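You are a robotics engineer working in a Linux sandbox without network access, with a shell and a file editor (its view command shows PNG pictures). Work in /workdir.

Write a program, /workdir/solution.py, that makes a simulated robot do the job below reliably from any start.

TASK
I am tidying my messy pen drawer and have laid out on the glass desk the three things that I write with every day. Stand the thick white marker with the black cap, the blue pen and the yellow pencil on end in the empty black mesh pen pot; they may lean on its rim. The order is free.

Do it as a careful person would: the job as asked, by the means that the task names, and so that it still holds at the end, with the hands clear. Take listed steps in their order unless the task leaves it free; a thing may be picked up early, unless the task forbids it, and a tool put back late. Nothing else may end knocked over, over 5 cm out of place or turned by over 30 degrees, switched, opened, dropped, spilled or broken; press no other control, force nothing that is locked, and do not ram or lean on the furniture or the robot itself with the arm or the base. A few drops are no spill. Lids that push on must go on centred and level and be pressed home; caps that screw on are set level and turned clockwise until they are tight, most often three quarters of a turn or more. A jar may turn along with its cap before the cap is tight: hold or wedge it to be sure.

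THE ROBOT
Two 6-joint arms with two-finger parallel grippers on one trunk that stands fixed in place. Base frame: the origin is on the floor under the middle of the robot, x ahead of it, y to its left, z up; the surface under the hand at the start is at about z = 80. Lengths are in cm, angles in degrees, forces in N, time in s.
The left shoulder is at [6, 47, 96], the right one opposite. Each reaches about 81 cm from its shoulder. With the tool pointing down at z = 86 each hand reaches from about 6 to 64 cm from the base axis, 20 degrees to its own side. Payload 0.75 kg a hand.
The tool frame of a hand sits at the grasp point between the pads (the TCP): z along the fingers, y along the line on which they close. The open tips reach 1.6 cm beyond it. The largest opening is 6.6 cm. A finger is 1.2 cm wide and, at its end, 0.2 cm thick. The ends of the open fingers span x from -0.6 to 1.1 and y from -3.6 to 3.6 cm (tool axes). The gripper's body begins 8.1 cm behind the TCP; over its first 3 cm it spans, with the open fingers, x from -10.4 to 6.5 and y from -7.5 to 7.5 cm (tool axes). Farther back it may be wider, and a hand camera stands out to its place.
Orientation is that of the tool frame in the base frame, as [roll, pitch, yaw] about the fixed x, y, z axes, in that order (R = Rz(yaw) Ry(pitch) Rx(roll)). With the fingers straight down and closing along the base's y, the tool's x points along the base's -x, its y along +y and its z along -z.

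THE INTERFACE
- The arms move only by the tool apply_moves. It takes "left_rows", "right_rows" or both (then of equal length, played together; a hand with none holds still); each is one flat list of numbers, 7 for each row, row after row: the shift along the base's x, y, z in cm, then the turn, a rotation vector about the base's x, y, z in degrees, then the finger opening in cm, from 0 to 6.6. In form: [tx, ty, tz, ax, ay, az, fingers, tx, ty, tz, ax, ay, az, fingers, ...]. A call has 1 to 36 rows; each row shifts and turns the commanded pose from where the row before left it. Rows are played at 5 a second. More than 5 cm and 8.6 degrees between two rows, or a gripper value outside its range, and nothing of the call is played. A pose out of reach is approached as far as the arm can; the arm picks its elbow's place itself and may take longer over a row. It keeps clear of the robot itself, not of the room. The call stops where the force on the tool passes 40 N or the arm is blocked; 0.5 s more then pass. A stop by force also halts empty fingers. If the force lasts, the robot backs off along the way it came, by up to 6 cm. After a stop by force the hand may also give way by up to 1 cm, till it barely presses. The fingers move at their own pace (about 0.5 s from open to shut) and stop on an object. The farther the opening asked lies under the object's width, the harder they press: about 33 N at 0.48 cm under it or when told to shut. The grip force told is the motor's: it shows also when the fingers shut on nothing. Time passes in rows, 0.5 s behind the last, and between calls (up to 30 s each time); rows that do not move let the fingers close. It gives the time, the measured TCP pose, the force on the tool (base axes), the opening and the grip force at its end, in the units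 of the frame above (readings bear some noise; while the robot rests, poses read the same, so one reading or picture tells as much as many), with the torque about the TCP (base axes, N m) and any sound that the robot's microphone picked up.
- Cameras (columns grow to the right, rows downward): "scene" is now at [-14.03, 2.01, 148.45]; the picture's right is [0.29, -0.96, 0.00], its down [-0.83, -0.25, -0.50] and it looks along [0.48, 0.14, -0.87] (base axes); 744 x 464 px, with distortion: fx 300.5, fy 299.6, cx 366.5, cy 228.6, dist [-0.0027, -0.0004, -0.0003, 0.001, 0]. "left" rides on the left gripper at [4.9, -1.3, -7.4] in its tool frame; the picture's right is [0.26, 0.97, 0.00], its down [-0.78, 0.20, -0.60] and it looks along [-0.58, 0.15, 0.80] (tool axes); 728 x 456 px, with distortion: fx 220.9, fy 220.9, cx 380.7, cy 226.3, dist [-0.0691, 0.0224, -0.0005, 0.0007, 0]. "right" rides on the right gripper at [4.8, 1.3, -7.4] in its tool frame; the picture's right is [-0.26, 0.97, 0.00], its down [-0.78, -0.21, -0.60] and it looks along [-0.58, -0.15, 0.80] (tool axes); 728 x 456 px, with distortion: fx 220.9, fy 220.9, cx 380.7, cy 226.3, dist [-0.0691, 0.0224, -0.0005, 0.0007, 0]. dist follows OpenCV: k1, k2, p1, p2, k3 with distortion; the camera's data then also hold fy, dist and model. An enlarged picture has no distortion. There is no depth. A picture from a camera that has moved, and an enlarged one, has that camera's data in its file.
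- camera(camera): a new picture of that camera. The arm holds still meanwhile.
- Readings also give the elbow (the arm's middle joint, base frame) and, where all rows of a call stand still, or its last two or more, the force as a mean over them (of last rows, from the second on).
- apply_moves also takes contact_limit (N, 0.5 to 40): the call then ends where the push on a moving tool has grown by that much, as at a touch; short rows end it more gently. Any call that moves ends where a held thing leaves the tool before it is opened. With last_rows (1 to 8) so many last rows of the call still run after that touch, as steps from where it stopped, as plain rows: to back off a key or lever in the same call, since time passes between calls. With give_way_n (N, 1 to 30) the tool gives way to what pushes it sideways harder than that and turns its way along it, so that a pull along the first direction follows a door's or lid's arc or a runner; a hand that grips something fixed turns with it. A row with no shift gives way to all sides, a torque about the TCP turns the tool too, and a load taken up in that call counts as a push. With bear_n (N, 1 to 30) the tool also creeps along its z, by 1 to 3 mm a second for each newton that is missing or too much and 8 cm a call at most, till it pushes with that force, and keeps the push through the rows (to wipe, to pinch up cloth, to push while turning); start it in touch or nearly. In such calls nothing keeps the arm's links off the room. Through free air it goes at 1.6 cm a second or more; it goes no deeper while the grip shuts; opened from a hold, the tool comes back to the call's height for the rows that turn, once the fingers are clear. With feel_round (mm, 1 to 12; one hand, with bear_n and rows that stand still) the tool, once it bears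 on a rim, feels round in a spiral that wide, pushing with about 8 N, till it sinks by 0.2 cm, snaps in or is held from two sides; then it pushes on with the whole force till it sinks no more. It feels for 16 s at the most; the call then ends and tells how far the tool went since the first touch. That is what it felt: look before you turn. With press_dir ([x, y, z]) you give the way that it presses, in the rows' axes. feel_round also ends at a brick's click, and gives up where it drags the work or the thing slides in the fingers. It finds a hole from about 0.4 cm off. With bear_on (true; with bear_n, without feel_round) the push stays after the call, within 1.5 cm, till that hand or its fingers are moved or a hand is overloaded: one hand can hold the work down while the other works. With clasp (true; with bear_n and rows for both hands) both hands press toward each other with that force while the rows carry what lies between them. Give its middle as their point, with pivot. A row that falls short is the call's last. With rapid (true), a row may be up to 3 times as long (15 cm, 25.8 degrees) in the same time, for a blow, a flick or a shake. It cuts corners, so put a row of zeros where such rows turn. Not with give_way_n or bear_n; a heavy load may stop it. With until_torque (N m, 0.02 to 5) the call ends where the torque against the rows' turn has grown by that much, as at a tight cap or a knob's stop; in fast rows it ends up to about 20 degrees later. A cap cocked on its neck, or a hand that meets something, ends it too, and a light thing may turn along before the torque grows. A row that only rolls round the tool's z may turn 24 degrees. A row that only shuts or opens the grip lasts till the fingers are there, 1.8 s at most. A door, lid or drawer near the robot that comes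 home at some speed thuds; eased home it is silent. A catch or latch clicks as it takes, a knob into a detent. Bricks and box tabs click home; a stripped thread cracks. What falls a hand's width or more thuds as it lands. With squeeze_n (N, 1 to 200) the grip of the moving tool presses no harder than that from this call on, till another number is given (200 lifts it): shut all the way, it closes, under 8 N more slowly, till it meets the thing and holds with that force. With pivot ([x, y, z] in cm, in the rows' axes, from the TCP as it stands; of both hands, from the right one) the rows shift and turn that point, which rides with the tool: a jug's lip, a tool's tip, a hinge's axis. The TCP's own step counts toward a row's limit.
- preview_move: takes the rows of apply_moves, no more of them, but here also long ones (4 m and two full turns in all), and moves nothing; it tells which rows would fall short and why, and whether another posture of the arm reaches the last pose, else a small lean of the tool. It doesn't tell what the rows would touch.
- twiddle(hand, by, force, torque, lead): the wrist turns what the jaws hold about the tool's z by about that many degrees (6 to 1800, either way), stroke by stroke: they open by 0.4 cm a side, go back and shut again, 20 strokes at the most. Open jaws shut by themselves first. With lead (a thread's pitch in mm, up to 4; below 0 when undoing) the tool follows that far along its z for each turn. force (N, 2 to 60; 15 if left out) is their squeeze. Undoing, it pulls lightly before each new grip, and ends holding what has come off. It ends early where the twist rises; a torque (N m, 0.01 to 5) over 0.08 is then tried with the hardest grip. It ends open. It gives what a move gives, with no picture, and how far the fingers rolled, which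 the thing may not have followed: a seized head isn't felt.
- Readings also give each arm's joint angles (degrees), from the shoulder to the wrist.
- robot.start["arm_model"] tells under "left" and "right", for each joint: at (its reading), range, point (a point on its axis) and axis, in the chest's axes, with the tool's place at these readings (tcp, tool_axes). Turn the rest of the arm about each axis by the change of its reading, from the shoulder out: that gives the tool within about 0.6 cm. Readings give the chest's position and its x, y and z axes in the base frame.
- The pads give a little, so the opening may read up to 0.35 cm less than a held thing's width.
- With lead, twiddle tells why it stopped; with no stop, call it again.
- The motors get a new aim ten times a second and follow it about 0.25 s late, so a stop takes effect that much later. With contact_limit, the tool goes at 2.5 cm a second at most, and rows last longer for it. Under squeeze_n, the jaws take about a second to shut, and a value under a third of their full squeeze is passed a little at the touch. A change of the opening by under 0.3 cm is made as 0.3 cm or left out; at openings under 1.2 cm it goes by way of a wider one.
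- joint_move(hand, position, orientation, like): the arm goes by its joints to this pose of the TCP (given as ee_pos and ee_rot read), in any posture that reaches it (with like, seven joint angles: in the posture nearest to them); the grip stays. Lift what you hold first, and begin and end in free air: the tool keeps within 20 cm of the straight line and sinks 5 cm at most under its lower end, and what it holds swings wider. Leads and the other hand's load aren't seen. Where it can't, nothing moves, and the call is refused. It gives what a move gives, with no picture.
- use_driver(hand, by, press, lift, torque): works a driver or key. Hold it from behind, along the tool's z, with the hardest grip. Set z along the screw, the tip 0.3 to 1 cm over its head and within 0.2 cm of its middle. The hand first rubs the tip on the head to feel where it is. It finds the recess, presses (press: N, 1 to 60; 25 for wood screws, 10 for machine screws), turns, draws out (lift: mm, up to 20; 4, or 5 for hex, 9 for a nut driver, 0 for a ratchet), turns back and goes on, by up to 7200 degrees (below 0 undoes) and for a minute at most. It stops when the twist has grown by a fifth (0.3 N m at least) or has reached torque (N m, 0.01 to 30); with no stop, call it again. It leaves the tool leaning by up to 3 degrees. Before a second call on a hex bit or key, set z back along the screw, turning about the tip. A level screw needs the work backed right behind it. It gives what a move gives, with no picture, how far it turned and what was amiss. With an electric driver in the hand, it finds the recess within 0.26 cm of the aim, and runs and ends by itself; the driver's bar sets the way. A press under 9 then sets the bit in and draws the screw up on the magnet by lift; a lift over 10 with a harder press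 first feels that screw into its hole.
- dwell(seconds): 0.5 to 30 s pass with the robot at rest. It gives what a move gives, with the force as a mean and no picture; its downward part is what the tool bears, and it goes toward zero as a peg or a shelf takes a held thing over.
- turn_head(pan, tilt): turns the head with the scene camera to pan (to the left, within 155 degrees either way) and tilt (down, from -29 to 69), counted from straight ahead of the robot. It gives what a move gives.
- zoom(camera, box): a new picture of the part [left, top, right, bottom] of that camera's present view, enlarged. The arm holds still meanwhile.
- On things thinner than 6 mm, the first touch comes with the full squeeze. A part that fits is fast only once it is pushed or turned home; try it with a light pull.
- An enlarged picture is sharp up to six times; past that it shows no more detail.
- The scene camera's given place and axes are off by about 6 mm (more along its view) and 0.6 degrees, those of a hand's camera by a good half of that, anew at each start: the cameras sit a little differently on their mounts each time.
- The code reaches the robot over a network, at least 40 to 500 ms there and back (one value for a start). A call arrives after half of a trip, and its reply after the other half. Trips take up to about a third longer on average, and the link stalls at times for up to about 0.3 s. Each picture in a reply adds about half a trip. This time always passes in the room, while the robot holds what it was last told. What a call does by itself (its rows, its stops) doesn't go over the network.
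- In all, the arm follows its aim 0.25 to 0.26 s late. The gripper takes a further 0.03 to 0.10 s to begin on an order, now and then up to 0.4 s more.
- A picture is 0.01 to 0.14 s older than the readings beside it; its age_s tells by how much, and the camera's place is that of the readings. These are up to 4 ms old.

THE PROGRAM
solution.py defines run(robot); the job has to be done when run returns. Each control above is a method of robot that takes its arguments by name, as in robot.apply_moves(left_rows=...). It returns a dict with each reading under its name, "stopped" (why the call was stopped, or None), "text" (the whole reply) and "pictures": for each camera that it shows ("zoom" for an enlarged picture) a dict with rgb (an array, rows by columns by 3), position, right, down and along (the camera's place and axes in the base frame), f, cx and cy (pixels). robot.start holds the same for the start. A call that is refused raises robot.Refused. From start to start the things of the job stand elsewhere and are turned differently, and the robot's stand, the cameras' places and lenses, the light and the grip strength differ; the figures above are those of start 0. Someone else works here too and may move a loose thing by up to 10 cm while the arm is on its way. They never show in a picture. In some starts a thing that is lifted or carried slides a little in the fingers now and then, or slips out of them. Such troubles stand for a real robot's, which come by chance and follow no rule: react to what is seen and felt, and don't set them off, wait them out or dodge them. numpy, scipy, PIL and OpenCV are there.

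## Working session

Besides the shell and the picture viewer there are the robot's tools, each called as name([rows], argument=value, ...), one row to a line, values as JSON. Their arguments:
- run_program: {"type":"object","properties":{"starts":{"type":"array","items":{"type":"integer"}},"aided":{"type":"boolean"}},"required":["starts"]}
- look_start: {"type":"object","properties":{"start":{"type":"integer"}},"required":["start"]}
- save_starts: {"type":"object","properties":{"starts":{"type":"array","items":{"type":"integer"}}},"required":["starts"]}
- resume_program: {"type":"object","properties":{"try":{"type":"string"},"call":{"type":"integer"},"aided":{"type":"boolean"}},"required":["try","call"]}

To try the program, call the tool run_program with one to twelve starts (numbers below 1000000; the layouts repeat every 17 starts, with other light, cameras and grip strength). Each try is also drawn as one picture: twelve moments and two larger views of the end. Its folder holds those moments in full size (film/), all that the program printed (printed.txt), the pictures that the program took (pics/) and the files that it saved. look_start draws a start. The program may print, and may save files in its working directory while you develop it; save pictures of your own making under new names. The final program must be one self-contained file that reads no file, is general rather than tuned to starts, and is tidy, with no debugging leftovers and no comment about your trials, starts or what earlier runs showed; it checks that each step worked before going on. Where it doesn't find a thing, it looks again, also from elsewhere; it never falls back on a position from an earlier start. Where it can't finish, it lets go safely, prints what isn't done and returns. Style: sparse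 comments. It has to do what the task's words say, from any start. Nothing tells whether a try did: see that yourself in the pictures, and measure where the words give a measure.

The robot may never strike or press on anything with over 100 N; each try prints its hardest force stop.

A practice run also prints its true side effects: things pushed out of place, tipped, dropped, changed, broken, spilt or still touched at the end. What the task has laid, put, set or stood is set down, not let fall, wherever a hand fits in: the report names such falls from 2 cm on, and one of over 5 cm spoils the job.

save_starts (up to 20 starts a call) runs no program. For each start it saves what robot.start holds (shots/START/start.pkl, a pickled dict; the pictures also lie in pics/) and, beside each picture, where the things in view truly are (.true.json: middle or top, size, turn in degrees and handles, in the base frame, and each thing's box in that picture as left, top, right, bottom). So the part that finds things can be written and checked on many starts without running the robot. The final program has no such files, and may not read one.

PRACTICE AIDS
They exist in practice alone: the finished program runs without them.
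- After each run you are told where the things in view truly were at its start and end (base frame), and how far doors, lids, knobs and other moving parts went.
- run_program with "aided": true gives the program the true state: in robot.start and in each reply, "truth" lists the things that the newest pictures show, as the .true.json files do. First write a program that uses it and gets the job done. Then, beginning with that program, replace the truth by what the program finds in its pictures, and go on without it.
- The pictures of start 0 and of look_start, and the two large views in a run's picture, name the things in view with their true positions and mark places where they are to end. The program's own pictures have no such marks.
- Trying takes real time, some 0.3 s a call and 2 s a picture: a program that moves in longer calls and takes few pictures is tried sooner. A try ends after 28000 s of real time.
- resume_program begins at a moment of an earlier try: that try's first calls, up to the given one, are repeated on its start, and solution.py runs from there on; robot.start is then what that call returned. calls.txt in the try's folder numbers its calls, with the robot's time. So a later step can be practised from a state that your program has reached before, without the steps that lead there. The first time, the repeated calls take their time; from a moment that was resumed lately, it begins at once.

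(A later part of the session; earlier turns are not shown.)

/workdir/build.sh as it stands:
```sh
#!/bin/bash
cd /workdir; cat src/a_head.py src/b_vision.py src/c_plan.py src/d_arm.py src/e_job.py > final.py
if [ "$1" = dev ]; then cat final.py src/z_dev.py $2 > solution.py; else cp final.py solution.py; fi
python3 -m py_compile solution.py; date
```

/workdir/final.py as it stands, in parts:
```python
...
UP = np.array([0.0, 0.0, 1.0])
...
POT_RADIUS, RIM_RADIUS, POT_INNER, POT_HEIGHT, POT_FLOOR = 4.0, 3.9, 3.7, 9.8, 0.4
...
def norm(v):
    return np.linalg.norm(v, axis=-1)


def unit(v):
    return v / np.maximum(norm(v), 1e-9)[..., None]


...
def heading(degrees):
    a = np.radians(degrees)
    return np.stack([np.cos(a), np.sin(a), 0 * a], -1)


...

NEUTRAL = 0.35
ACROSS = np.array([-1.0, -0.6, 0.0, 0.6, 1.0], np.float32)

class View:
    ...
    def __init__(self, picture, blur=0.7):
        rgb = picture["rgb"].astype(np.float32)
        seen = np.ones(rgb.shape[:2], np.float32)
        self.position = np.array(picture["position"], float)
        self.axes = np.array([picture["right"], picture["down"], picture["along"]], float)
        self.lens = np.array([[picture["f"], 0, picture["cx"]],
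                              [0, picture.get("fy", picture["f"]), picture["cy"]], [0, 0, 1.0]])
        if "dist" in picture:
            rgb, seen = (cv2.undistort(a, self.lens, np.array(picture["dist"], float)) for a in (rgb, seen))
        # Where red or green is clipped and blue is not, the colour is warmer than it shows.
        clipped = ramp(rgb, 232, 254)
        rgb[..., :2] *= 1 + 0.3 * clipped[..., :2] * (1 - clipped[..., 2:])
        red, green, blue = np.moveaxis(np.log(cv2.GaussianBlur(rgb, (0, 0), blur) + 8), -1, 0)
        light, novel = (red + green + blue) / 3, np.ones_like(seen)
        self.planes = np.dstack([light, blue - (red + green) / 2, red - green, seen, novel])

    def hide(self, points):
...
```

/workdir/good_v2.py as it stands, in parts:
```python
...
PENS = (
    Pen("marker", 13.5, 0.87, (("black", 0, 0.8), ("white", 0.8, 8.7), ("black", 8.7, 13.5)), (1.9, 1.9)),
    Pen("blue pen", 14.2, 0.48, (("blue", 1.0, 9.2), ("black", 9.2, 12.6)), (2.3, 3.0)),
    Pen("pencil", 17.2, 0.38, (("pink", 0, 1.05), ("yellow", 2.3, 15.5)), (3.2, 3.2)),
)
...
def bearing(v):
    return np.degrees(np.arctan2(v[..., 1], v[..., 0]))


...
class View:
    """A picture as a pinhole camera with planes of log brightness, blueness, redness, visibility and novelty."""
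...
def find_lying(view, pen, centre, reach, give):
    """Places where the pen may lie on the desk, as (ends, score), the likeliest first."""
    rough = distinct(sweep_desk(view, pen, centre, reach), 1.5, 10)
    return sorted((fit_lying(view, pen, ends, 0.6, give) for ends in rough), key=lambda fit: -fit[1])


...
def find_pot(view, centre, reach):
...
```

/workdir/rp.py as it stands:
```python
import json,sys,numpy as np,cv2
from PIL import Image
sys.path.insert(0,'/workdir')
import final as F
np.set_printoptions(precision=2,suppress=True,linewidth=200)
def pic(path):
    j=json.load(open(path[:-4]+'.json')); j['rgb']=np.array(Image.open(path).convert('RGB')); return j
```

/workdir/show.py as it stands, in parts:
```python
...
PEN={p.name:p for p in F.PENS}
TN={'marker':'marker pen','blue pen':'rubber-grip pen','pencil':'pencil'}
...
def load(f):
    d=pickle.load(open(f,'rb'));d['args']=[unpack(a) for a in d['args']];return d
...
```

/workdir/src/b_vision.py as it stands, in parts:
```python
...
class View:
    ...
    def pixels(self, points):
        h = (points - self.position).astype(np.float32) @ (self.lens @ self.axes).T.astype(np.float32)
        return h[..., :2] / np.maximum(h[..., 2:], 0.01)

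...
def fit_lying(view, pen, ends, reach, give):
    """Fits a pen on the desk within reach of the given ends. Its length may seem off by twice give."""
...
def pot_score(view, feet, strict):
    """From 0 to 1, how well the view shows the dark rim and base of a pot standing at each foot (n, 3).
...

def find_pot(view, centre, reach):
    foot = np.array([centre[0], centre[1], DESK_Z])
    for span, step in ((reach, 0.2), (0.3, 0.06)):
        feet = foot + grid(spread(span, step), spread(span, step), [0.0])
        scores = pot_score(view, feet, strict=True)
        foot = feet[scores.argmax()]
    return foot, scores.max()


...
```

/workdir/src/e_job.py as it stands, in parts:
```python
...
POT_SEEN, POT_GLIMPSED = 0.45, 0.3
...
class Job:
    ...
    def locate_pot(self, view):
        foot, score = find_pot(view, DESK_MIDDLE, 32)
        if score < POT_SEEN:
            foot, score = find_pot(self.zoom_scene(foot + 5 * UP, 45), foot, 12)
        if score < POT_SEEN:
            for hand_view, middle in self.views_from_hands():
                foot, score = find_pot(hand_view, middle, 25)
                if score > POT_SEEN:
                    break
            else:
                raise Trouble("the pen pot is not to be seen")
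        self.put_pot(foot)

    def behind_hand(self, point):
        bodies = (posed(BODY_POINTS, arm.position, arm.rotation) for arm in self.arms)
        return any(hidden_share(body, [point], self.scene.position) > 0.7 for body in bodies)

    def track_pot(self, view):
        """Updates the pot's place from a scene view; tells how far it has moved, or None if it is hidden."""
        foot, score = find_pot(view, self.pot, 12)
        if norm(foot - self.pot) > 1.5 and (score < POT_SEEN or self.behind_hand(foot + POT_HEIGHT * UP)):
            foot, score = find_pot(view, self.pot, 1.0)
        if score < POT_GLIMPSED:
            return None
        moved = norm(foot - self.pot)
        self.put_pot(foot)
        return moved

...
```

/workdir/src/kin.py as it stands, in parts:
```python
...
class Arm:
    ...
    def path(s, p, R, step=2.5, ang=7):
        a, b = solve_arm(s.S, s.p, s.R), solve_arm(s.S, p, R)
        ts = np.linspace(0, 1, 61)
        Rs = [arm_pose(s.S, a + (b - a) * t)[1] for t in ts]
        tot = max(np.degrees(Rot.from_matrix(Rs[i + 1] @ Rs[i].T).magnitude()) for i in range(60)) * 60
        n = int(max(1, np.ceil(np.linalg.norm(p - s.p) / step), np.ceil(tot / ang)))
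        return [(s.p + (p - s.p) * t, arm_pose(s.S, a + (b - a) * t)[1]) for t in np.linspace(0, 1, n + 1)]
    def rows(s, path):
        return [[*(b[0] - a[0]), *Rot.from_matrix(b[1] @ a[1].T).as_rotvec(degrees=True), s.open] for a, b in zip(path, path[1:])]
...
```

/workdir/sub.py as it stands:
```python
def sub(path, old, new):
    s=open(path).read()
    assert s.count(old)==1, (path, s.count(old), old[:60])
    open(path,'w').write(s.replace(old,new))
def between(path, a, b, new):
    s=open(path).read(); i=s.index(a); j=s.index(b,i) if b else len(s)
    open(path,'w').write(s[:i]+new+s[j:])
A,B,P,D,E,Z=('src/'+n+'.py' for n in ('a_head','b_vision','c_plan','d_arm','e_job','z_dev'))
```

run_program(starts=[25991,500000,500001,500002,500003,500004,500005,500006,500007], aided=false)

```text
start 25991: the program ran to its end; ended at 256 s after 171 calls; force stops 0; side effects: none; picture: runs/021_start25991/film.png
truly, at the start (base frame, cm): marker pen middle [31.7, -15.7, 80.9], turned -9.0 degrees; pen pot top [28.2, -4.7, 80.4], turned -21.0 degrees; pencil middle [33.1, 15.8, 80.4], turned -100.0 degrees; rubber-grip pen middle [47.0, -29.5, 80.5], turned -21.0 degrees; pen pot middle [28.2, -4.7, 84.9], turned -21.0 degrees; computer mouse middle [58.0, 12.0, 82.2], turned -82.0 degrees; mouse mat middle [57.5, 11.5, 80.2], turned -90.0 degrees
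truly, at the end (base frame, cm): marker pen middle [28.4, -3.3, 86.9], turned 96.0 degrees; pen pot top [28.2, -4.6, 80.4], turned -21.0 degrees; pencil middle [26.7, -5.8, 87.6], turned 75.0 degrees; rubber-grip pen middle [28.0, -5.8, 86.3], turned 146.0 degrees; pen pot middle [28.2, -4.6, 84.9], turned -21.0 degrees; keyboard middle [60.0, 46.5, 81.3], turned -88.0 degrees
truly, parts that move: yellow order book cover turns from 0 (shut) to 185 (open) degrees: -0 at the start, -0 to -0 on the way, -0 at the end; phone side button slides from 0 (shut) to 1 (open) mm: -0 at the start, -0 to -0 on the way, -0 at the end; red hardback notebook cover turns from 0 (shut) to 185 (open) degrees: -0 at the start, -0 to -0 on the way, -0 at the end; top drawer slides from 0 (shut) to 300 (open) mm: 0 at the start, 0 to 0 on the way, 0 at the end; dial turns from 0 (shut) to 355 (open) degrees: 0 at the start, 0 to 0 on the way, 0 at the end
All three were stood in the pot.

start 500000: the program ran to its end; ended at 350 s after 206 calls; force stops 0; side effects: none; picture: runs/021_start500000/film.png
truly, at the start (base frame, cm): marker pen middle [35.4, -31.1, 80.9], turned -44.0 degrees; pen pot top [38.4, -1.7, 80.4], turned 143.0 degrees; pencil middle [28.1, 17.1, 80.4], turned -176.0 degrees; rubber-grip pen middle [45.0, -17.4, 80.5], turned 172.0 degrees; pen pot middle [38.4, -1.7, 84.9], turned 143.0 degrees; computer mouse middle [58.0, 12.0, 82.2], turned -82.0 degrees; mouse mat middle [57.5, 11.5, 80.2], turned -90.0 degrees; dial middle [73.0, 14.0, 84.8], turned to 0.0 degrees (shut 0.0, open 355.0); timer middle [73.0, 14.0, 81.7], turned -100.0 degrees; mobile phone middle [70.0, -9.3, 80.5], turned -115.0 degrees
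truly, at the end (base frame, cm): marker pen middle [38.0, -0.3, 86.9], turned 111.0 degrees; pen pot top [38.4, -1.7, 80.4], turned 141.0 degrees; pencil middle [40.3, -0.5, 87.7], turned -99.0 degrees; rubber-grip pen middle [37.8, -2.9, 86.4], turned -59.0 degrees; pen pot middle [38.4, -1.7, 84.9], turned 141.0 degrees; keyboard middle [60.0, 46.5, 81.3], turned -88.0 degrees
truly, parts that move: dial turns from 0 (shut) to 355 (open) degrees: 0 at the start, 0 to 0 on the way, 0 at the end; yellow order book cover turns from 0 (shut) to 185 (open) degrees: -0 at the start, -0 to -0 on the way, -0 at the end; top drawer slides from 0 (shut) to 300 (open) mm: 0 at the start, 0 to 0 on the way, 0 at the end; computer power button slides from 0 (shut) to 2 (open) mm: -0 at the start, -0 to -0 on the way, -0 at the end; maroon notebook cover turns from 0 (shut) to 180 (open) degrees: 0 at the start, 0 to 0 on the way, 0 at the end; red hardback notebook cover turns from 0 (shut) to 185 (open) degrees: -0 at the start, -0 to -0 on the way, -0 at the end; phone side button slides from 0 (shut) to 1 (open) mm: -0 at the start, -0 to -0 on the way, -0 at the end
Setback: the blue pen is not where it was seen.
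All three were stood in the pot.

start 500001: the program ran to its end; ended at 352 s after 198 calls; force stops 0; side effects: none; picture: runs/021_start500001/film.png
truly, at the start (base frame, cm): marker pen middle [29.8, -19.3, 80.9], turned -123.0 degrees; pen pot top [42.1, 4.4, 80.4], turned -102.0 degrees; pencil middle [34.9, 20.3, 80.4], turned -25.0 degrees; rubber-grip pen middle [52.5, -10.3, 80.5], turned -61.0 degrees; pen pot middle [42.1, 4.4, 84.9], turned -102.0 degrees; computer mouse middle [63.0, 12.0, 82.2], turned -82.0 degrees; mouse mat middle [62.5, 11.5, 80.2], turned -90.0 degrees
truly, at the end (base frame, cm): marker pen middle [43.5, 5.2, 87.0], turned -173.0 degrees; pen pot top [42.1, 4.5, 80.4], turned -103.0 degrees; pencil middle [41.1, 2.7, 87.7], turned 99.0 degrees; rubber-grip pen middle [41.6, 4.8, 86.3], turned 112.0 degrees; pen pot middle [42.1, 4.5, 84.9], turned -103.0 degrees
truly, parts that move: yellow order book cover turns from 0 (shut) to 185 (open) degrees: -0 at the start, -0 to -0 on the way, -0 at the end; dial turns from 0 (shut) to 355 (open) degrees: 0 at the start, 0 to 0 on the way, 0 at the end; computer power button slides from 0 (shut) to 2 (open) mm: -0 at the start, -0 to -0 on the way, -0 at the end; phone side button slides from 0 (shut) to 1 (open) mm: -0 at the start, -0 to -0 on the way, -0 at the end
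All three were stood in the pot.

start 500002: the program ran to its end; ended at 408 s after 230 calls; force stops 0; side effects: none; picture: runs/021_start500002/film.png
truly, at the start (base frame, cm): marker pen middle [31.7, -15.7, 80.9], turned -9.0 degrees; pen pot top [28.2, -4.7, 80.4], turned -21.0 degrees; pencil middle [33.1, 15.8, 80.4], turned -100.0 degrees; rubber-grip pen middle [47.0, -29.5, 80.5], turned -21.0 degrees; pen pot middle [28.2, -4.7, 84.9], turned -21.0 degrees; computer mouse middle [58.0, 12.0, 82.2], turned -82.0 degrees; mouse mat middle [57.5, 11.5, 80.2], turned -90.0 degrees; dial middle [73.0, 14.0, 84.8], turned to 0.0 degrees (shut 0.0, open 355.0); timer middle [73.0, 14.0, 81.7], turned -100.0 degrees; mobile phone middle [70.0, -9.2, 80.5], turned -115.0 degrees
truly, at the end (base frame, cm): marker pen middle [27.4, -6.3, 87.1], turned 95.0 degrees; pen pot top [28.2, -4.6, 80.4], turned -21.0 degrees; pencil middle [29.0, -6.0, 87.5], turned 144.0 degrees; rubber-grip pen middle [28.7, -4.6, 86.3], turned 144.0 degrees; pen pot middle [28.2, -4.6, 84.9], turned -21.0 degrees; keyboard middle [60.0, 46.5, 81.3], turned -88.0 degrees
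truly, parts that move: dial turns from 0 (shut) to 355 (open) degrees: 0 at the start, 0 to 0 on the way, 0 at the end; yellow order book cover turns from 0 (shut) to 185 (open) degrees: -0 at the start, -0 to -0 on the way, -0 at the end; computer power button slides from 0 (shut) to 2 (open) mm: -0 at the start, -0 to -0 on the way, -0 at the end; phone side button slides from 0 (shut) to 1 (open) mm: -0 at the start, -0 to -0 on the way, -0 at the end; top drawer slides from 0 (shut) to 300 (open) mm: 0 at the start, 0 to 0 on the way, 0 at the end
Setback: the marker is not where it was seen.
Setback: the marker is not where it was seen.
Setback: the marker is not where it was seen.
All three were stood in the pot.

start 500003: the program ran to its end; ended at 321 s after 197 calls; force stops 0; side effects: none; picture: runs/021_start500003/film.png
truly, at the start (base frame, cm): marker pen middle [35.4, -23.4, 80.9], turned -68.0 degrees; pen pot top [32.9, -8.8, 80.4], turned -178.0 degrees; pencil middle [36.1, 16.9, 80.4], turned 36.0 degrees; rubber-grip pen middle [50.3, -21.7, 80.5], turned 69.0 degrees; pen pot middle [32.9, -8.8, 84.9], turned -178.0 degrees; computer mouse middle [58.0, 12.0, 82.2], turned -82.0 degrees; mouse mat middle [57.5, 11.5, 80.2], turned -90.0 degrees; dial middle [73.0, 14.0, 84.8], turned to 0.0 degrees (shut 0.0, open 355.0); mobile phone middle [70.0, -9.3, 80.5], turned -115.0 degrees; timer middle [73.0, 14.0, 81.7], turned -100.0 degrees
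truly, at the end (base frame, cm): marker pen middle [32.9, -7.6, 86.8], turned 88.0 degrees; pen pot top [32.9, -8.8, 80.4], turned -178.0 degrees; pencil middle [33.8, -9.8, 88.1], turned -99.0 degrees; rubber-grip pen middle [32.2, -10.0, 86.3], turned 128.0 degrees; pen pot middle [32.9, -8.8, 84.9], turned -178.0 degrees; keyboard middle [60.0, 46.5, 81.3], turned -88.0 degrees
truly, parts that move: dial turns from 0 (shut) to 355 (open) degrees: 0 at the start, 0 to 0 on the way, 0 at the end; yellow order book cover turns from 0 (shut) to 185 (open) degrees: -0 at the start, -0 to -0 on the way, -0 at the end; maroon notebook cover turns from 0 (shut) to 180 (open) degrees: 0 at the start, 0 to 0 on the way, 0 at the end; red hardback notebook cover turns from 0 (shut) to 185 (open) degrees: -0 at the start, -0 to -0 on the way, -0 at the end; top drawer slides from 0 (shut) to 300 (open) mm: 0 at the start, 0 to 0 on the way, 0 at the end
Setback: the blue pen left the fingers.
All three were stood in the pot.

start 500004: the program ran to its end; ended at 349 s after 236 calls; force stops 0; side effects: none; picture: runs/021_start500004/film.png
truly, at the start (base frame, cm): marker pen middle [27.4, -13.9, 80.9], turned 96.0 degrees; pen pot top [36.8, 17.4, 80.4], turned -86.0 degrees; pencil middle [25.7, 22.4, 80.4], turned -123.0 degrees; rubber-grip pen middle [44.0, -10.9, 80.5], turned -92.0 degrees; pen pot middle [36.8, 17.4, 84.9], turned -86.0 degrees; computer mouse middle [58.0, 22.0, 82.2], turned -82.0 degrees; mouse mat middle [57.5, 21.5, 80.2], turned -90.0 degrees
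truly, at the end (base frame, cm): marker pen middle [37.6, 17.4, 86.5], turned 48.0 degrees; pen pot top [36.8, 17.4, 80.4], turned -86.0 degrees; pencil middle [35.1, 17.1, 87.7], turned -147.0 degrees; rubber-grip pen middle [36.1, 16.4, 86.3], turned -70.0 degrees; pen pot middle [36.8, 17.4, 84.9], turned -86.0 degrees; computer mouse middle [58.0, 22.0, 82.2], turned -82.0 degrees; mouse mat middle [57.5, 21.5, 80.2], turned -90.0 degrees
truly, parts that move: yellow order book cover turns from 0 (shut) to 185 (open) degrees: -0 at the start, -0 to -0 on the way, -0 at the end; dial turns from 0 (shut) to 355 (open) degrees: 0 at the start, 0 to 0 on the way, 0 at the end; computer power button slides from 0 (shut) to 2 (open) mm: -0 at the start, -0 to -0 on the way, -0 at the end; maroon notebook cover turns from 0 (shut) to 180 (open) degrees: 0 at the start, 0 to 0 on the way, 0 at the end; red hardback notebook cover turns from 0 (shut) to 185 (open) degrees: -0 at the start, -0 to -0 on the way, -0 at the end; top drawer slides from 0 (shut) to 300 (open) mm: 0 at the start, 0 to 0 on the way, 0 at the end; phone side button slides from 0 (shut) to 1 (open) mm: -0 at the start, -0 to -0 on the way, -0 at the end
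Setback: the blue pen is not where it was seen.
Setback: the pencil left the fingers.
All three were stood in the pot.

start 500005: the program ran to its end; ended at 412 s after 227 calls; force stops 0; side effects: none; picture: runs/021_start500005/film.png
truly, at the start (base frame, cm): marker pen middle [32.0, -6.0, 80.9], turned 2.0 degrees; pen pot top [50.8, -0.1, 80.4], turned -96.0 degrees; pencil middle [27.1, 9.8, 80.4], turned 48.0 degrees; rubber-grip pen middle [47.0, -21.9, 80.5], turned 4.0 degrees; pen pot middle [50.8, -0.1, 84.9], turned -96.0 degrees; computer mouse middle [58.0, 17.0, 82.2], turned -82.0 degrees; mouse mat middle [57.5, 16.5, 80.2], turned -90.0 degrees; mobile phone middle [70.0, -4.3, 80.5], turned -115.0 degrees; dial middle [73.0, 19.0, 84.8], turned to 0.0 degrees (shut 0.0, open 355.0); yellow order book cover middle [60.1, -4.9, 63.0], turned to -0.0 degrees (shut 0.0, open 185.0); yellow order book middle [59.7, -5.0, 62.5], turned -6.0 degrees; timer middle [73.0, 19.0, 81.7], turned -100.0 degrees
truly, at the end (base frame, cm): marker pen middle [50.0, -1.5, 86.9], turned 32.0 degrees; pen pot top [50.9, 0.0, 80.4], turned -96.0 degrees; pencil middle [50.9, 1.7, 87.5], turned -118.0 degrees; rubber-grip pen middle [51.8, -0.3, 86.3], turned 106.0 degrees; keyboard middle [60.0, 51.5, 81.3], turned -88.0 degrees; computer mouse middle [58.0, 17.0, 82.2], turned -82.0 degrees
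truly, parts that move: dial turns from 0 (shut) to 355 (open) degrees: 0 at the start, 0 to 0 on the way, 0 at the end; yellow order book cover turns from 0 (shut) to 185 (open) degrees: -0 at the start, -0 to -0 on the way, -0 at the end; phone side button slides from 0 (shut) to 1 (open) mm: -0 at the start, -0 to -0 on the way, -0 at the end; computer power button slides from 0 (shut) to 2 (open) mm: -0 at the start, -0 to -0 on the way, -0 at the end; top drawer slides from 0 (shut) to 300 (open) mm: 0 at the start, 0 to 0 on the way, 0 at the end; tablet cover turns from 0 (shut) to 180 (open) degrees: -0 at the start, -0 to -0 on the way, -0 at the end; red hardback notebook cover turns from 0 (shut) to 185 (open) degrees: -0 at the start, -0 to -0 on the way, -0 at the end
All three were stood in the pot.

start 500006: the program ran to its end; ended at 860 s after 440 calls; force stops 0; side effects: none; picture: runs/021_start500006/film.png
truly, at the start (base frame, cm): marker pen middle [36.7, -17.0, 80.9], turned 159.0 degrees; pen pot top [41.1, 9.3, 80.4], turned 127.0 degrees; pencil middle [27.2, 23.8, 80.4], turned 113.0 degrees; rubber-grip pen middle [47.1, -12.7, 80.5], turned 75.0 degrees; pen pot middle [41.1, 9.3, 84.9], turned 127.0 degrees; computer mouse middle [58.0, 12.0, 82.2], turned -82.0 degrees; mouse mat middle [57.5, 11.5, 80.2], turned -90.0 degrees
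truly, at the end (base frame, cm): marker pen middle [42.0, 9.1, 86.5], turned -81.0 degrees; pen pot top [41.2, 9.6, 80.4], turned 126.0 degrees; pencil middle [41.2, 11.3, 87.6], turned -114.0 degrees; rubber-grip pen middle [39.8, 8.5, 86.5], turned 111.0 degrees; pen pot middle [41.2, 9.6, 84.9], turned 126.0 degrees; keyboard middle [60.0, 46.5, 81.3], turned -88.0 degrees
truly, parts that move: yellow order book cover turns from 0 (shut) to 185 (open) degrees: -0 at the start, -0 to -0 on the way, -0 at the end; dial turns from 0 (shut) to 355 (open) degrees: 0 at the start, 0 to 0 on the way, 0 at the end; computer power button slides from 0 (shut) to 2 (open) mm: -0 at the start, -0 to -0 on the way, -0 at the end; phone side button slides from 0 (shut) to 1 (open) mm: -0 at the start, -0 to -0 on the way, -0 at the end
Setback: the pen pot is out of sight.
Setback: the pen pot is out of sight.
Setback: the pen pot is out of sight.
All three were stood in the pot.

start 500007: the program ran to its end; ended at 480 s after 277 calls; force stops 0; side effects: none; picture: runs/021_start500007/film.png
truly, at the start (base frame, cm): marker pen middle [45.7, -23.4, 80.9], turned -112.0 degrees; pen pot top [44.9, -7.9, 80.4], turned -123.0 degrees; pencil middle [45.8, 12.3, 80.4], turned -125.0 degrees; rubber-grip pen middle [61.3, -18.6, 80.5], turned -159.0 degrees; pen pot middle [44.9, -7.9, 84.9], turned -123.0 degrees; computer mouse middle [63.0, 17.0, 82.2], turned -82.0 degrees; mouse mat middle [62.5, 16.5, 80.2], turned -90.0 degrees
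truly, at the end (base frame, cm): marker pen middle [44.9, -7.3, 86.5], turned 82.0 degrees; pen pot top [44.9, -7.9, 80.4], turned -123.0 degrees; pencil middle [42.8, -8.1, 87.7], turned 48.0 degrees; rubber-grip pen middle [45.3, -9.3, 86.5], turned -144.0 degrees; pen pot middle [44.9, -7.9, 84.9], turned -123.0 degrees
truly, parts that move: yellow order book cover turns from 0 (shut) to 185 (open) degrees: -0 at the start, -0 to -0 on the way, -0 at the end; top drawer slides from 0 (shut) to 300 (open) mm: 0 at the start, 0 to 0 on the way, 0 at the end; dial turns from 0 (shut) to 355 (open) degrees: 0 at the start, 0 to 0 on the way, 0 at the end; phone side button slides from 0 (shut) to 1 (open) mm: -0 at the start, -0 to -0 on the way, -0 at the end; maroon notebook cover turns from 0 (shut) to 180 (open) degrees: 0 at the start, 0 to 0 on the way, 0 at the end; red hardback notebook cover turns from 0 (shut) to 185 (open) degrees: -0 at the start, -0 to -0 on the way, -0 at the end
Setback: the marker left the fingers.
Setback: the marker left the fingers.
Setback: the pencil left the fingers.
Setback: the pencil left the fingers.
All three were stood in the pot.
```

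```bash
cd /workdir && python3 - <<'EOF'
import glob
from rp import *
import good_v2 as O
d='runs/021_start500006/pics/'; true=np.array([41.1,9.3,80]); rows=[]
for p in sorted(glob.glob(d+'*_zoom.png')):
    P=pic(p)
    if P['position'][2]<130 or P['f']<900: continue
    v=F.View(P); f,s=F.find_pot(v,true,2.0); rows.append((s,p,O.find_pot(O.View(P),true,2.0)[1]))
print(' '.join(f"{p[-12:-9]}:{s:.2f}/{o:.2f}" for s,p,o in rows))
low=sorted(rows)[:3]; tiles=[cv2.resize(pic(p)['rgb'],(496,308),interpolation=cv2.INTER_AREA) for _,p,_ in low]
d='runs/021_start500002/pics/'; L=[p for p in sorted(glob.glob(d+'*.png'))][4:24]; print([p[len(d):-4] for p in L])
hand=[p for p in L if 'zoom' not in p and 'scene' not in p][:3]
t2=[cv2.resize(pic(p)['rgb'],(496,308),interpolation=cv2.INTER_AREA) for p in hand]
Image.fromarray(np.vstack([np.hstack(tiles),np.hstack(t2)])).save('/tmp/m.png')
for p in L:
    P=pic(p)
    if 'zoom' in p and P['position'][2]>130:
        r=F.find_lying(F.View(P),F.PENS[0],F.DESK_MIDDLE,38,0.5); print(p[-12:-9],[(e.mean(0)[:2].round(1).tolist(),int(F.bearing(e[1]-e[0])),round(float(s),2)) for e,s in r[:2]])
EOF
```

```text
033:0.76/0.78 037:0.68/0.75 041:0.68/0.74 047:0.66/0.75 053:0.65/0.74 058:0.69/0.76 075:0.67/0.78 102:0.67/0.77 106:0.69/0.77 109:0.69/0.77 114:0.64/0.72 118:0.41/0.52 122:0.27/0.48 183:0.67/0.77 187:0.66/0.77 190:0.68/0.78 194:0.49/0.60 199:0.45/0.57 203:0.49/0.63 207:0.28/0.44 265:0.68/0.78 269:0.67/0.78 272:0.69/0.77 276:0.63/0.73 280:0.40/0.51 286:0.40/0.54 290:0.42/0.52 293:0.60/0.73 298:0.53/0.60 301:0.52/0.59 303:0.54/0.59 307:0.67/0.77 310:0.68/0.77 315:0.69/0.76 319:0.47/0.60 323:0.45/0.61 327:0.48/0.62 331:0.30/0.54 396:0.41/0.54 399:0.66/0.77 402:0.68/0.78 406:0.70/0.77 411:0.65/0.77 415:0.63/0.77 431:0.67/0.77 454:0.68/0.77 457:0.66/0.77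 460:0.65/0.77 464:0.64/0.74 468:0.38/0.55 472:0.32/0.46 488:0.58/0.73
['006_zoom', '009_right', '010_zoom', '014_zoom', '017_left', '019_left', '022_left', '026_right', '029_right', '031_right', '034_right', '035_zoom', '039_zoom', '042_left', '044_left', '047_left', '051_right', '054_right', '056_right', '060_left']
006 [([32.3, -15.1], -7, 0.56), ([28.3, -14.6], 170, 0.49)]
014 [([32.2, -15.1], -7, 0.56), ([31.5, -15.5], -15, 0.48)]
039 [([32.2, -15.2], -8, 0.57), ([28.3, -14.6], 170, 0.48)]
```

View /tmp/m.png

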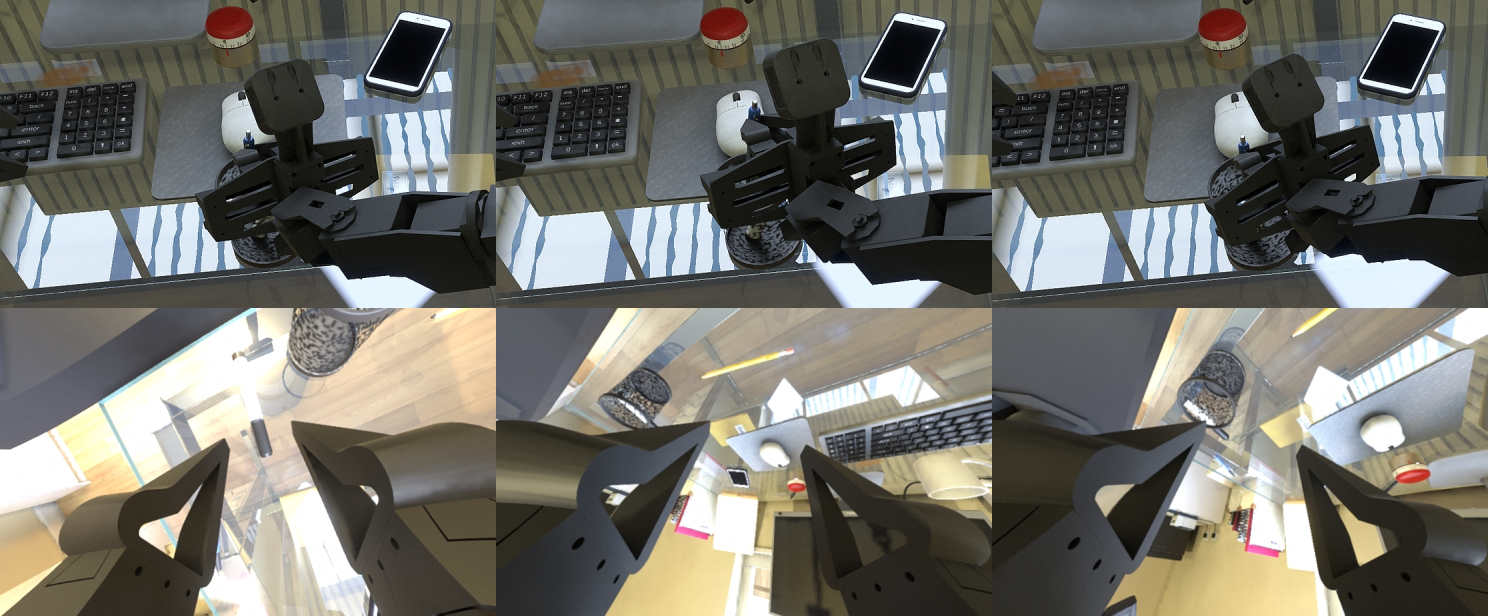

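```bash
cd /workdir && python3 - <<'EOF'
from sub import *
sub(B,'def find_pot(view, centre, reach):','def find_pot(view, centre, reach, strict=True):')
sub(B,'scores = pot_score(view, feet, strict=True)','scores = pot_score(view, feet, strict)')
sub(E,'''        if norm(foot - self.pot) > 1.5 and (score < POT_SEEN or self.behind_hand(foot + POT_HEIGHT * UP)):
            foot, score = find_pot(view, self.pot, 1.0)
''','''        if score < POT_SEEN:
            foot, score = find_pot(view, self.pot, 1.0, strict=False)
''')
between(E,'    def behind_hand(','    def track_pot(','')
EOF
./build.sh; python3 - <<'EOF'
import glob
from rp import *
d='runs/021_start500002/pics/'; pen=F.PENS[0]
e0=np.array([32.3,-15.1,80.87])+np.outer([-.5,.5],F.heading(-7))*pen.length
names=[p[len(d):-4] for p in sorted(glob.glob(d+'*.png'))]; print(names[23:45])
tiles=[]
def tile(P,v,es):
    im=P['rgb'].copy()
    if 'dist' in P: im=cv2.undistort(im,v.lens,np.array(P['dist'],float))
    for e,c in es:
        for p,r in zip(v.pixels(e),(4,8)): cv2.circle(im,tuple(p.astype(int).tolist()),r,c,1)
    return cv2.resize(im,(728,456))
for n in ['009_right','010_zoom','034_right','035_zoom']:
    P=pic(d+n+'.png'); v=F.View(P,0.9); e,s=F.fit_lying(v,pen,e0,4.0,2.0); e2,s2=F.fit_lying(v,pen,e[::-1],4.0,2.0); print(n,e.mean(0),round(float(s),2),'flipped',round(float(s2),2))
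    if n<'02': tiles.append(tile(P,v,[(e,(255,0,0))]))
P=pic(d+'006_zoom.png'); c=F.View(P).pixels(e0.mean(0)).astype(int); tiles.append(cv2.resize(P['rgb'][c[1]-76:c[1]+76,c[0]-40:c[0]+40],(240,456),interpolation=cv2.INTER_CUBIC))
Image.fromarray(np.hstack([tiles[0][:,130:620],tiles[1],tiles[2]])).save('/tmp/m.png')
EOF
```

```text
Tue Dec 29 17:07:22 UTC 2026
['060_left', '061_zoom', '065_zoom', '068_right', '069_zoom', '070_zoom', '072_right', '073_zoom', '083_right', '084_zoom', '088_zoom', '092_zoom', '093_left', '094_zoom', '095_zoom', '096_zoom', '099_zoom', '100_zoom', '102_zoom', '103_zoom', '107_zoom', '108_zoom']
009_right [ 32.24 -16.28  80.87] 0.31 flipped 0.3
010_zoom [ 32.27 -16.38  80.87] 0.32 flipped 0.33
034_right [ 32.22 -16.2   80.87] 0.31 flipped 0.23
035_zoom [ 32.25 -16.26  80.87] 0.38 flipped 0.25
```

View /tmp/m.png

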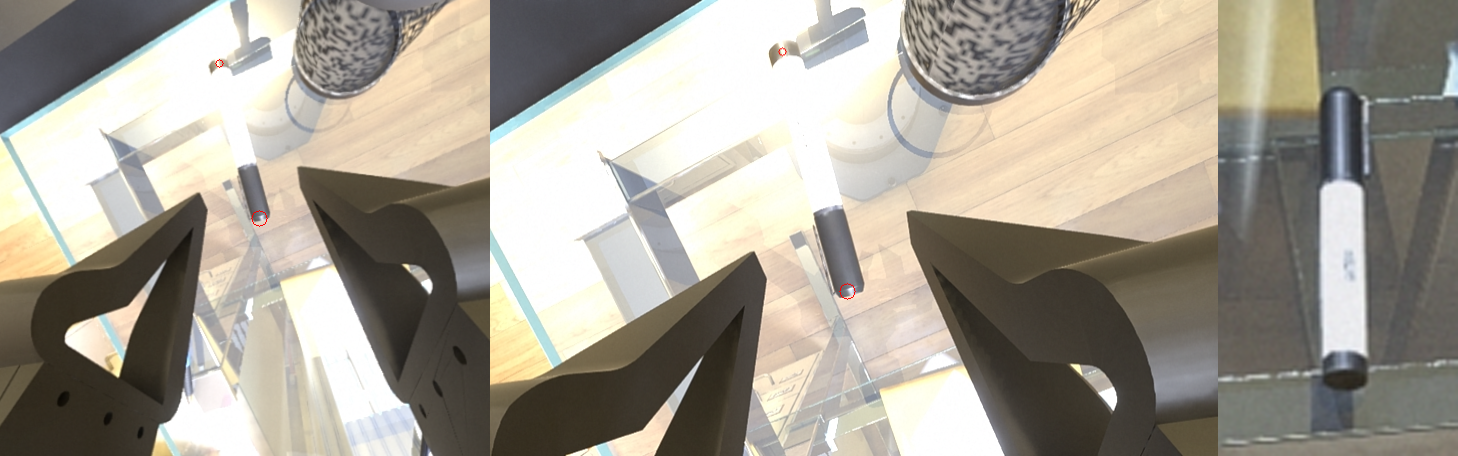

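```bash
cd /workdir && cat > ev12.py <<'EOF'
import sys,glob; sys.path.insert(0,'/workdir')
from show import *
from rp import pic
from multiprocessing import Pool
def lvl(v): return np.percentile(v.planes[...,0],70)
def shifted(v,ref):
    import copy; w=copy.copy(v); w.planes=v.planes.copy(); w.planes[...,0]-=max(lvl(v)-ref,0); return w
REFS=(9,5.1,4.9)
def work(f):
    raw=pickle.load(open(f,'rb')); name=raw['args'][1]; t=raw['truth'].get(TN[name])
    if not t or raw['args'][0]['position'][2]>130: return
    pen=PEN[name]; e0=raw['args'][2]; te=np.array(t['centre'])+np.outer([-.5,.5],F.heading(t['yaw']))*pen.length
    flipped=(e0[1]-e0[0])@(te[1]-te[0])<0
    if flipped: return
    present=np.linalg.norm(e0-te,axis=1).max()<4.5
    if present and raw['result'][1]>0.72: return
    v,pen,e0,reach,give=load(f)['args']
    # an empty place: the same search 7 cm to the side
    side=np.cross(F.UP,F.unit(e0[1]-e0[0]))*7
    return name,present,lvl(v),[F.fit_lying(shifted(v,r),pen,e0,min(reach,3),2.0)[1] for r in REFS],[F.fit_lying(shifted(v,r),pen,e0+side,2.4,2.0)[1] for r in REFS]
if __name__=='__main__':
    d='runs/021_start500002/pics/'; pen=F.PENS[0]; e0=np.array([32.3,-15.1,80.87])+np.outer([-.5,.5],F.heading(-7))*pen.length
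    for n in ['009_right','010_zoom','034_right','035_zoom']:
        v=F.View(pic(d+n+'.png'),0.9); print(n,round(float(lvl(v)),2),np.array([F.fit_lying(shifted(v,r),pen,e0,4.0,2.0)[1] for r in REFS]))
    print('scene levels',np.percentile([lvl(F.View(pic(o[2]))) for o in pickle.load(open('potset.pkl','rb'))[::6]],[0,50,90,100]))
    with Pool(2) as P: R=[r for r in P.map(work,sorted(glob.glob('runs/01[3489]_*/d*_fit_lying.pkl')),8) if r]
    print('hand levels',np.percentile([r[2] for r in R],[0,50,90,100]))
    for name in PEN:
        a=np.array([r[3] for r in R if r[0]==name and r[1]]); b=np.array([r[3] for r in R if r[0]==name and not r[1]]+[r[4] for r in R if r[0]==name and r[1]])
        print(name,len(a),'present min/10%/50%',np.percentile(a,[0,10,50],axis=0).T.round(2).tolist(),'absent 50/90/max',np.percentile(b,[50,90,100],axis=0).T.round(2).tolist())
EOF
OMP_NUM_THREADS=1 timeout 570 python3 ev12.py
```

```text
009_right 5.38 [0.31 0.46 0.53]
010_zoom 5.5 [0.32 0.54 0.6 ]
034_right 5.41 [0.31 0.53 0.63]
035_zoom 5.53 [0.38 0.64 0.69]
scene levels [4.65 4.85 5.02 5.26]
hand levels [4.57 4.93 5.08 5.43]
marker 59 present min/10%/50% [[0.54, 0.61, 0.67], [0.55, 0.61, 0.67], [0.56, 0.62, 0.67]] absent 50/90/max [[0.32, 0.35, 0.41], [0.32, 0.35, 0.41], [0.32, 0.36, 0.41]]
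blue pen 22 present min/10%/50% [[0.54, 0.56, 0.67], [0.56, 0.58, 0.68], [0.56, 0.58, 0.7]] absent 50/90/max [[0.15, 0.26, 0.26], [0.15, 0.26, 0.26], [0.15, 0.26, 0.26]]
pencil 49 present min/10%/50% [[0.2, 0.52, 0.61], [0.2, 0.52, 0.61], [0.2, 0.52, 0.61]] absent 50/90/max [[0.16, 0.26, 0.88], [0.16, 0.26, 0.88], [0.16, 0.26, 0.88]]
```

```bash
cd /workdir && python3 - <<'EOF'
from sub import *
sub(B,'''        light, novel = (red + green + blue) / 3, np.ones_like(seen)
''','''        light, novel = (red + green + blue) / 3, np.ones_like(seen)
        light -= max(np.percentile(light, 70) - OVEREXPOSED, 0)
''')
sub(B,'NEUTRAL = 0.35\n','NEUTRAL, OVEREXPOSED = 0.35, 5.0\n')
EOF
./build.sh; awk 'length>120' solution.py | wc -l; grep -n -A12 'def track_pot' solution.py; cp final.py good_v3.py
```

```text
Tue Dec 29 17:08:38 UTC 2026
0
919:    def track_pot(self, view):
920-        """Updates the pot's place from a scene view; tells how far it has moved, or None if it is hidden."""
921-        foot, score = find_pot(view, self.pot, 12)
922-        if score < POT_SEEN:
923-            foot, score = find_pot(view, self.pot, 1.0, strict=False)
924-        if score < POT_GLIMPSED:
925-            return None
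926-        moved = norm(foot - self.pot)
927-        self.put_pot(foot)
928-        return moved
929-
930-    def spot(self, view, pen, centre, reach, give):
931-        """The likeliest place of the pen on the desk, as (ends, score); places that proved wrong count less."""
```

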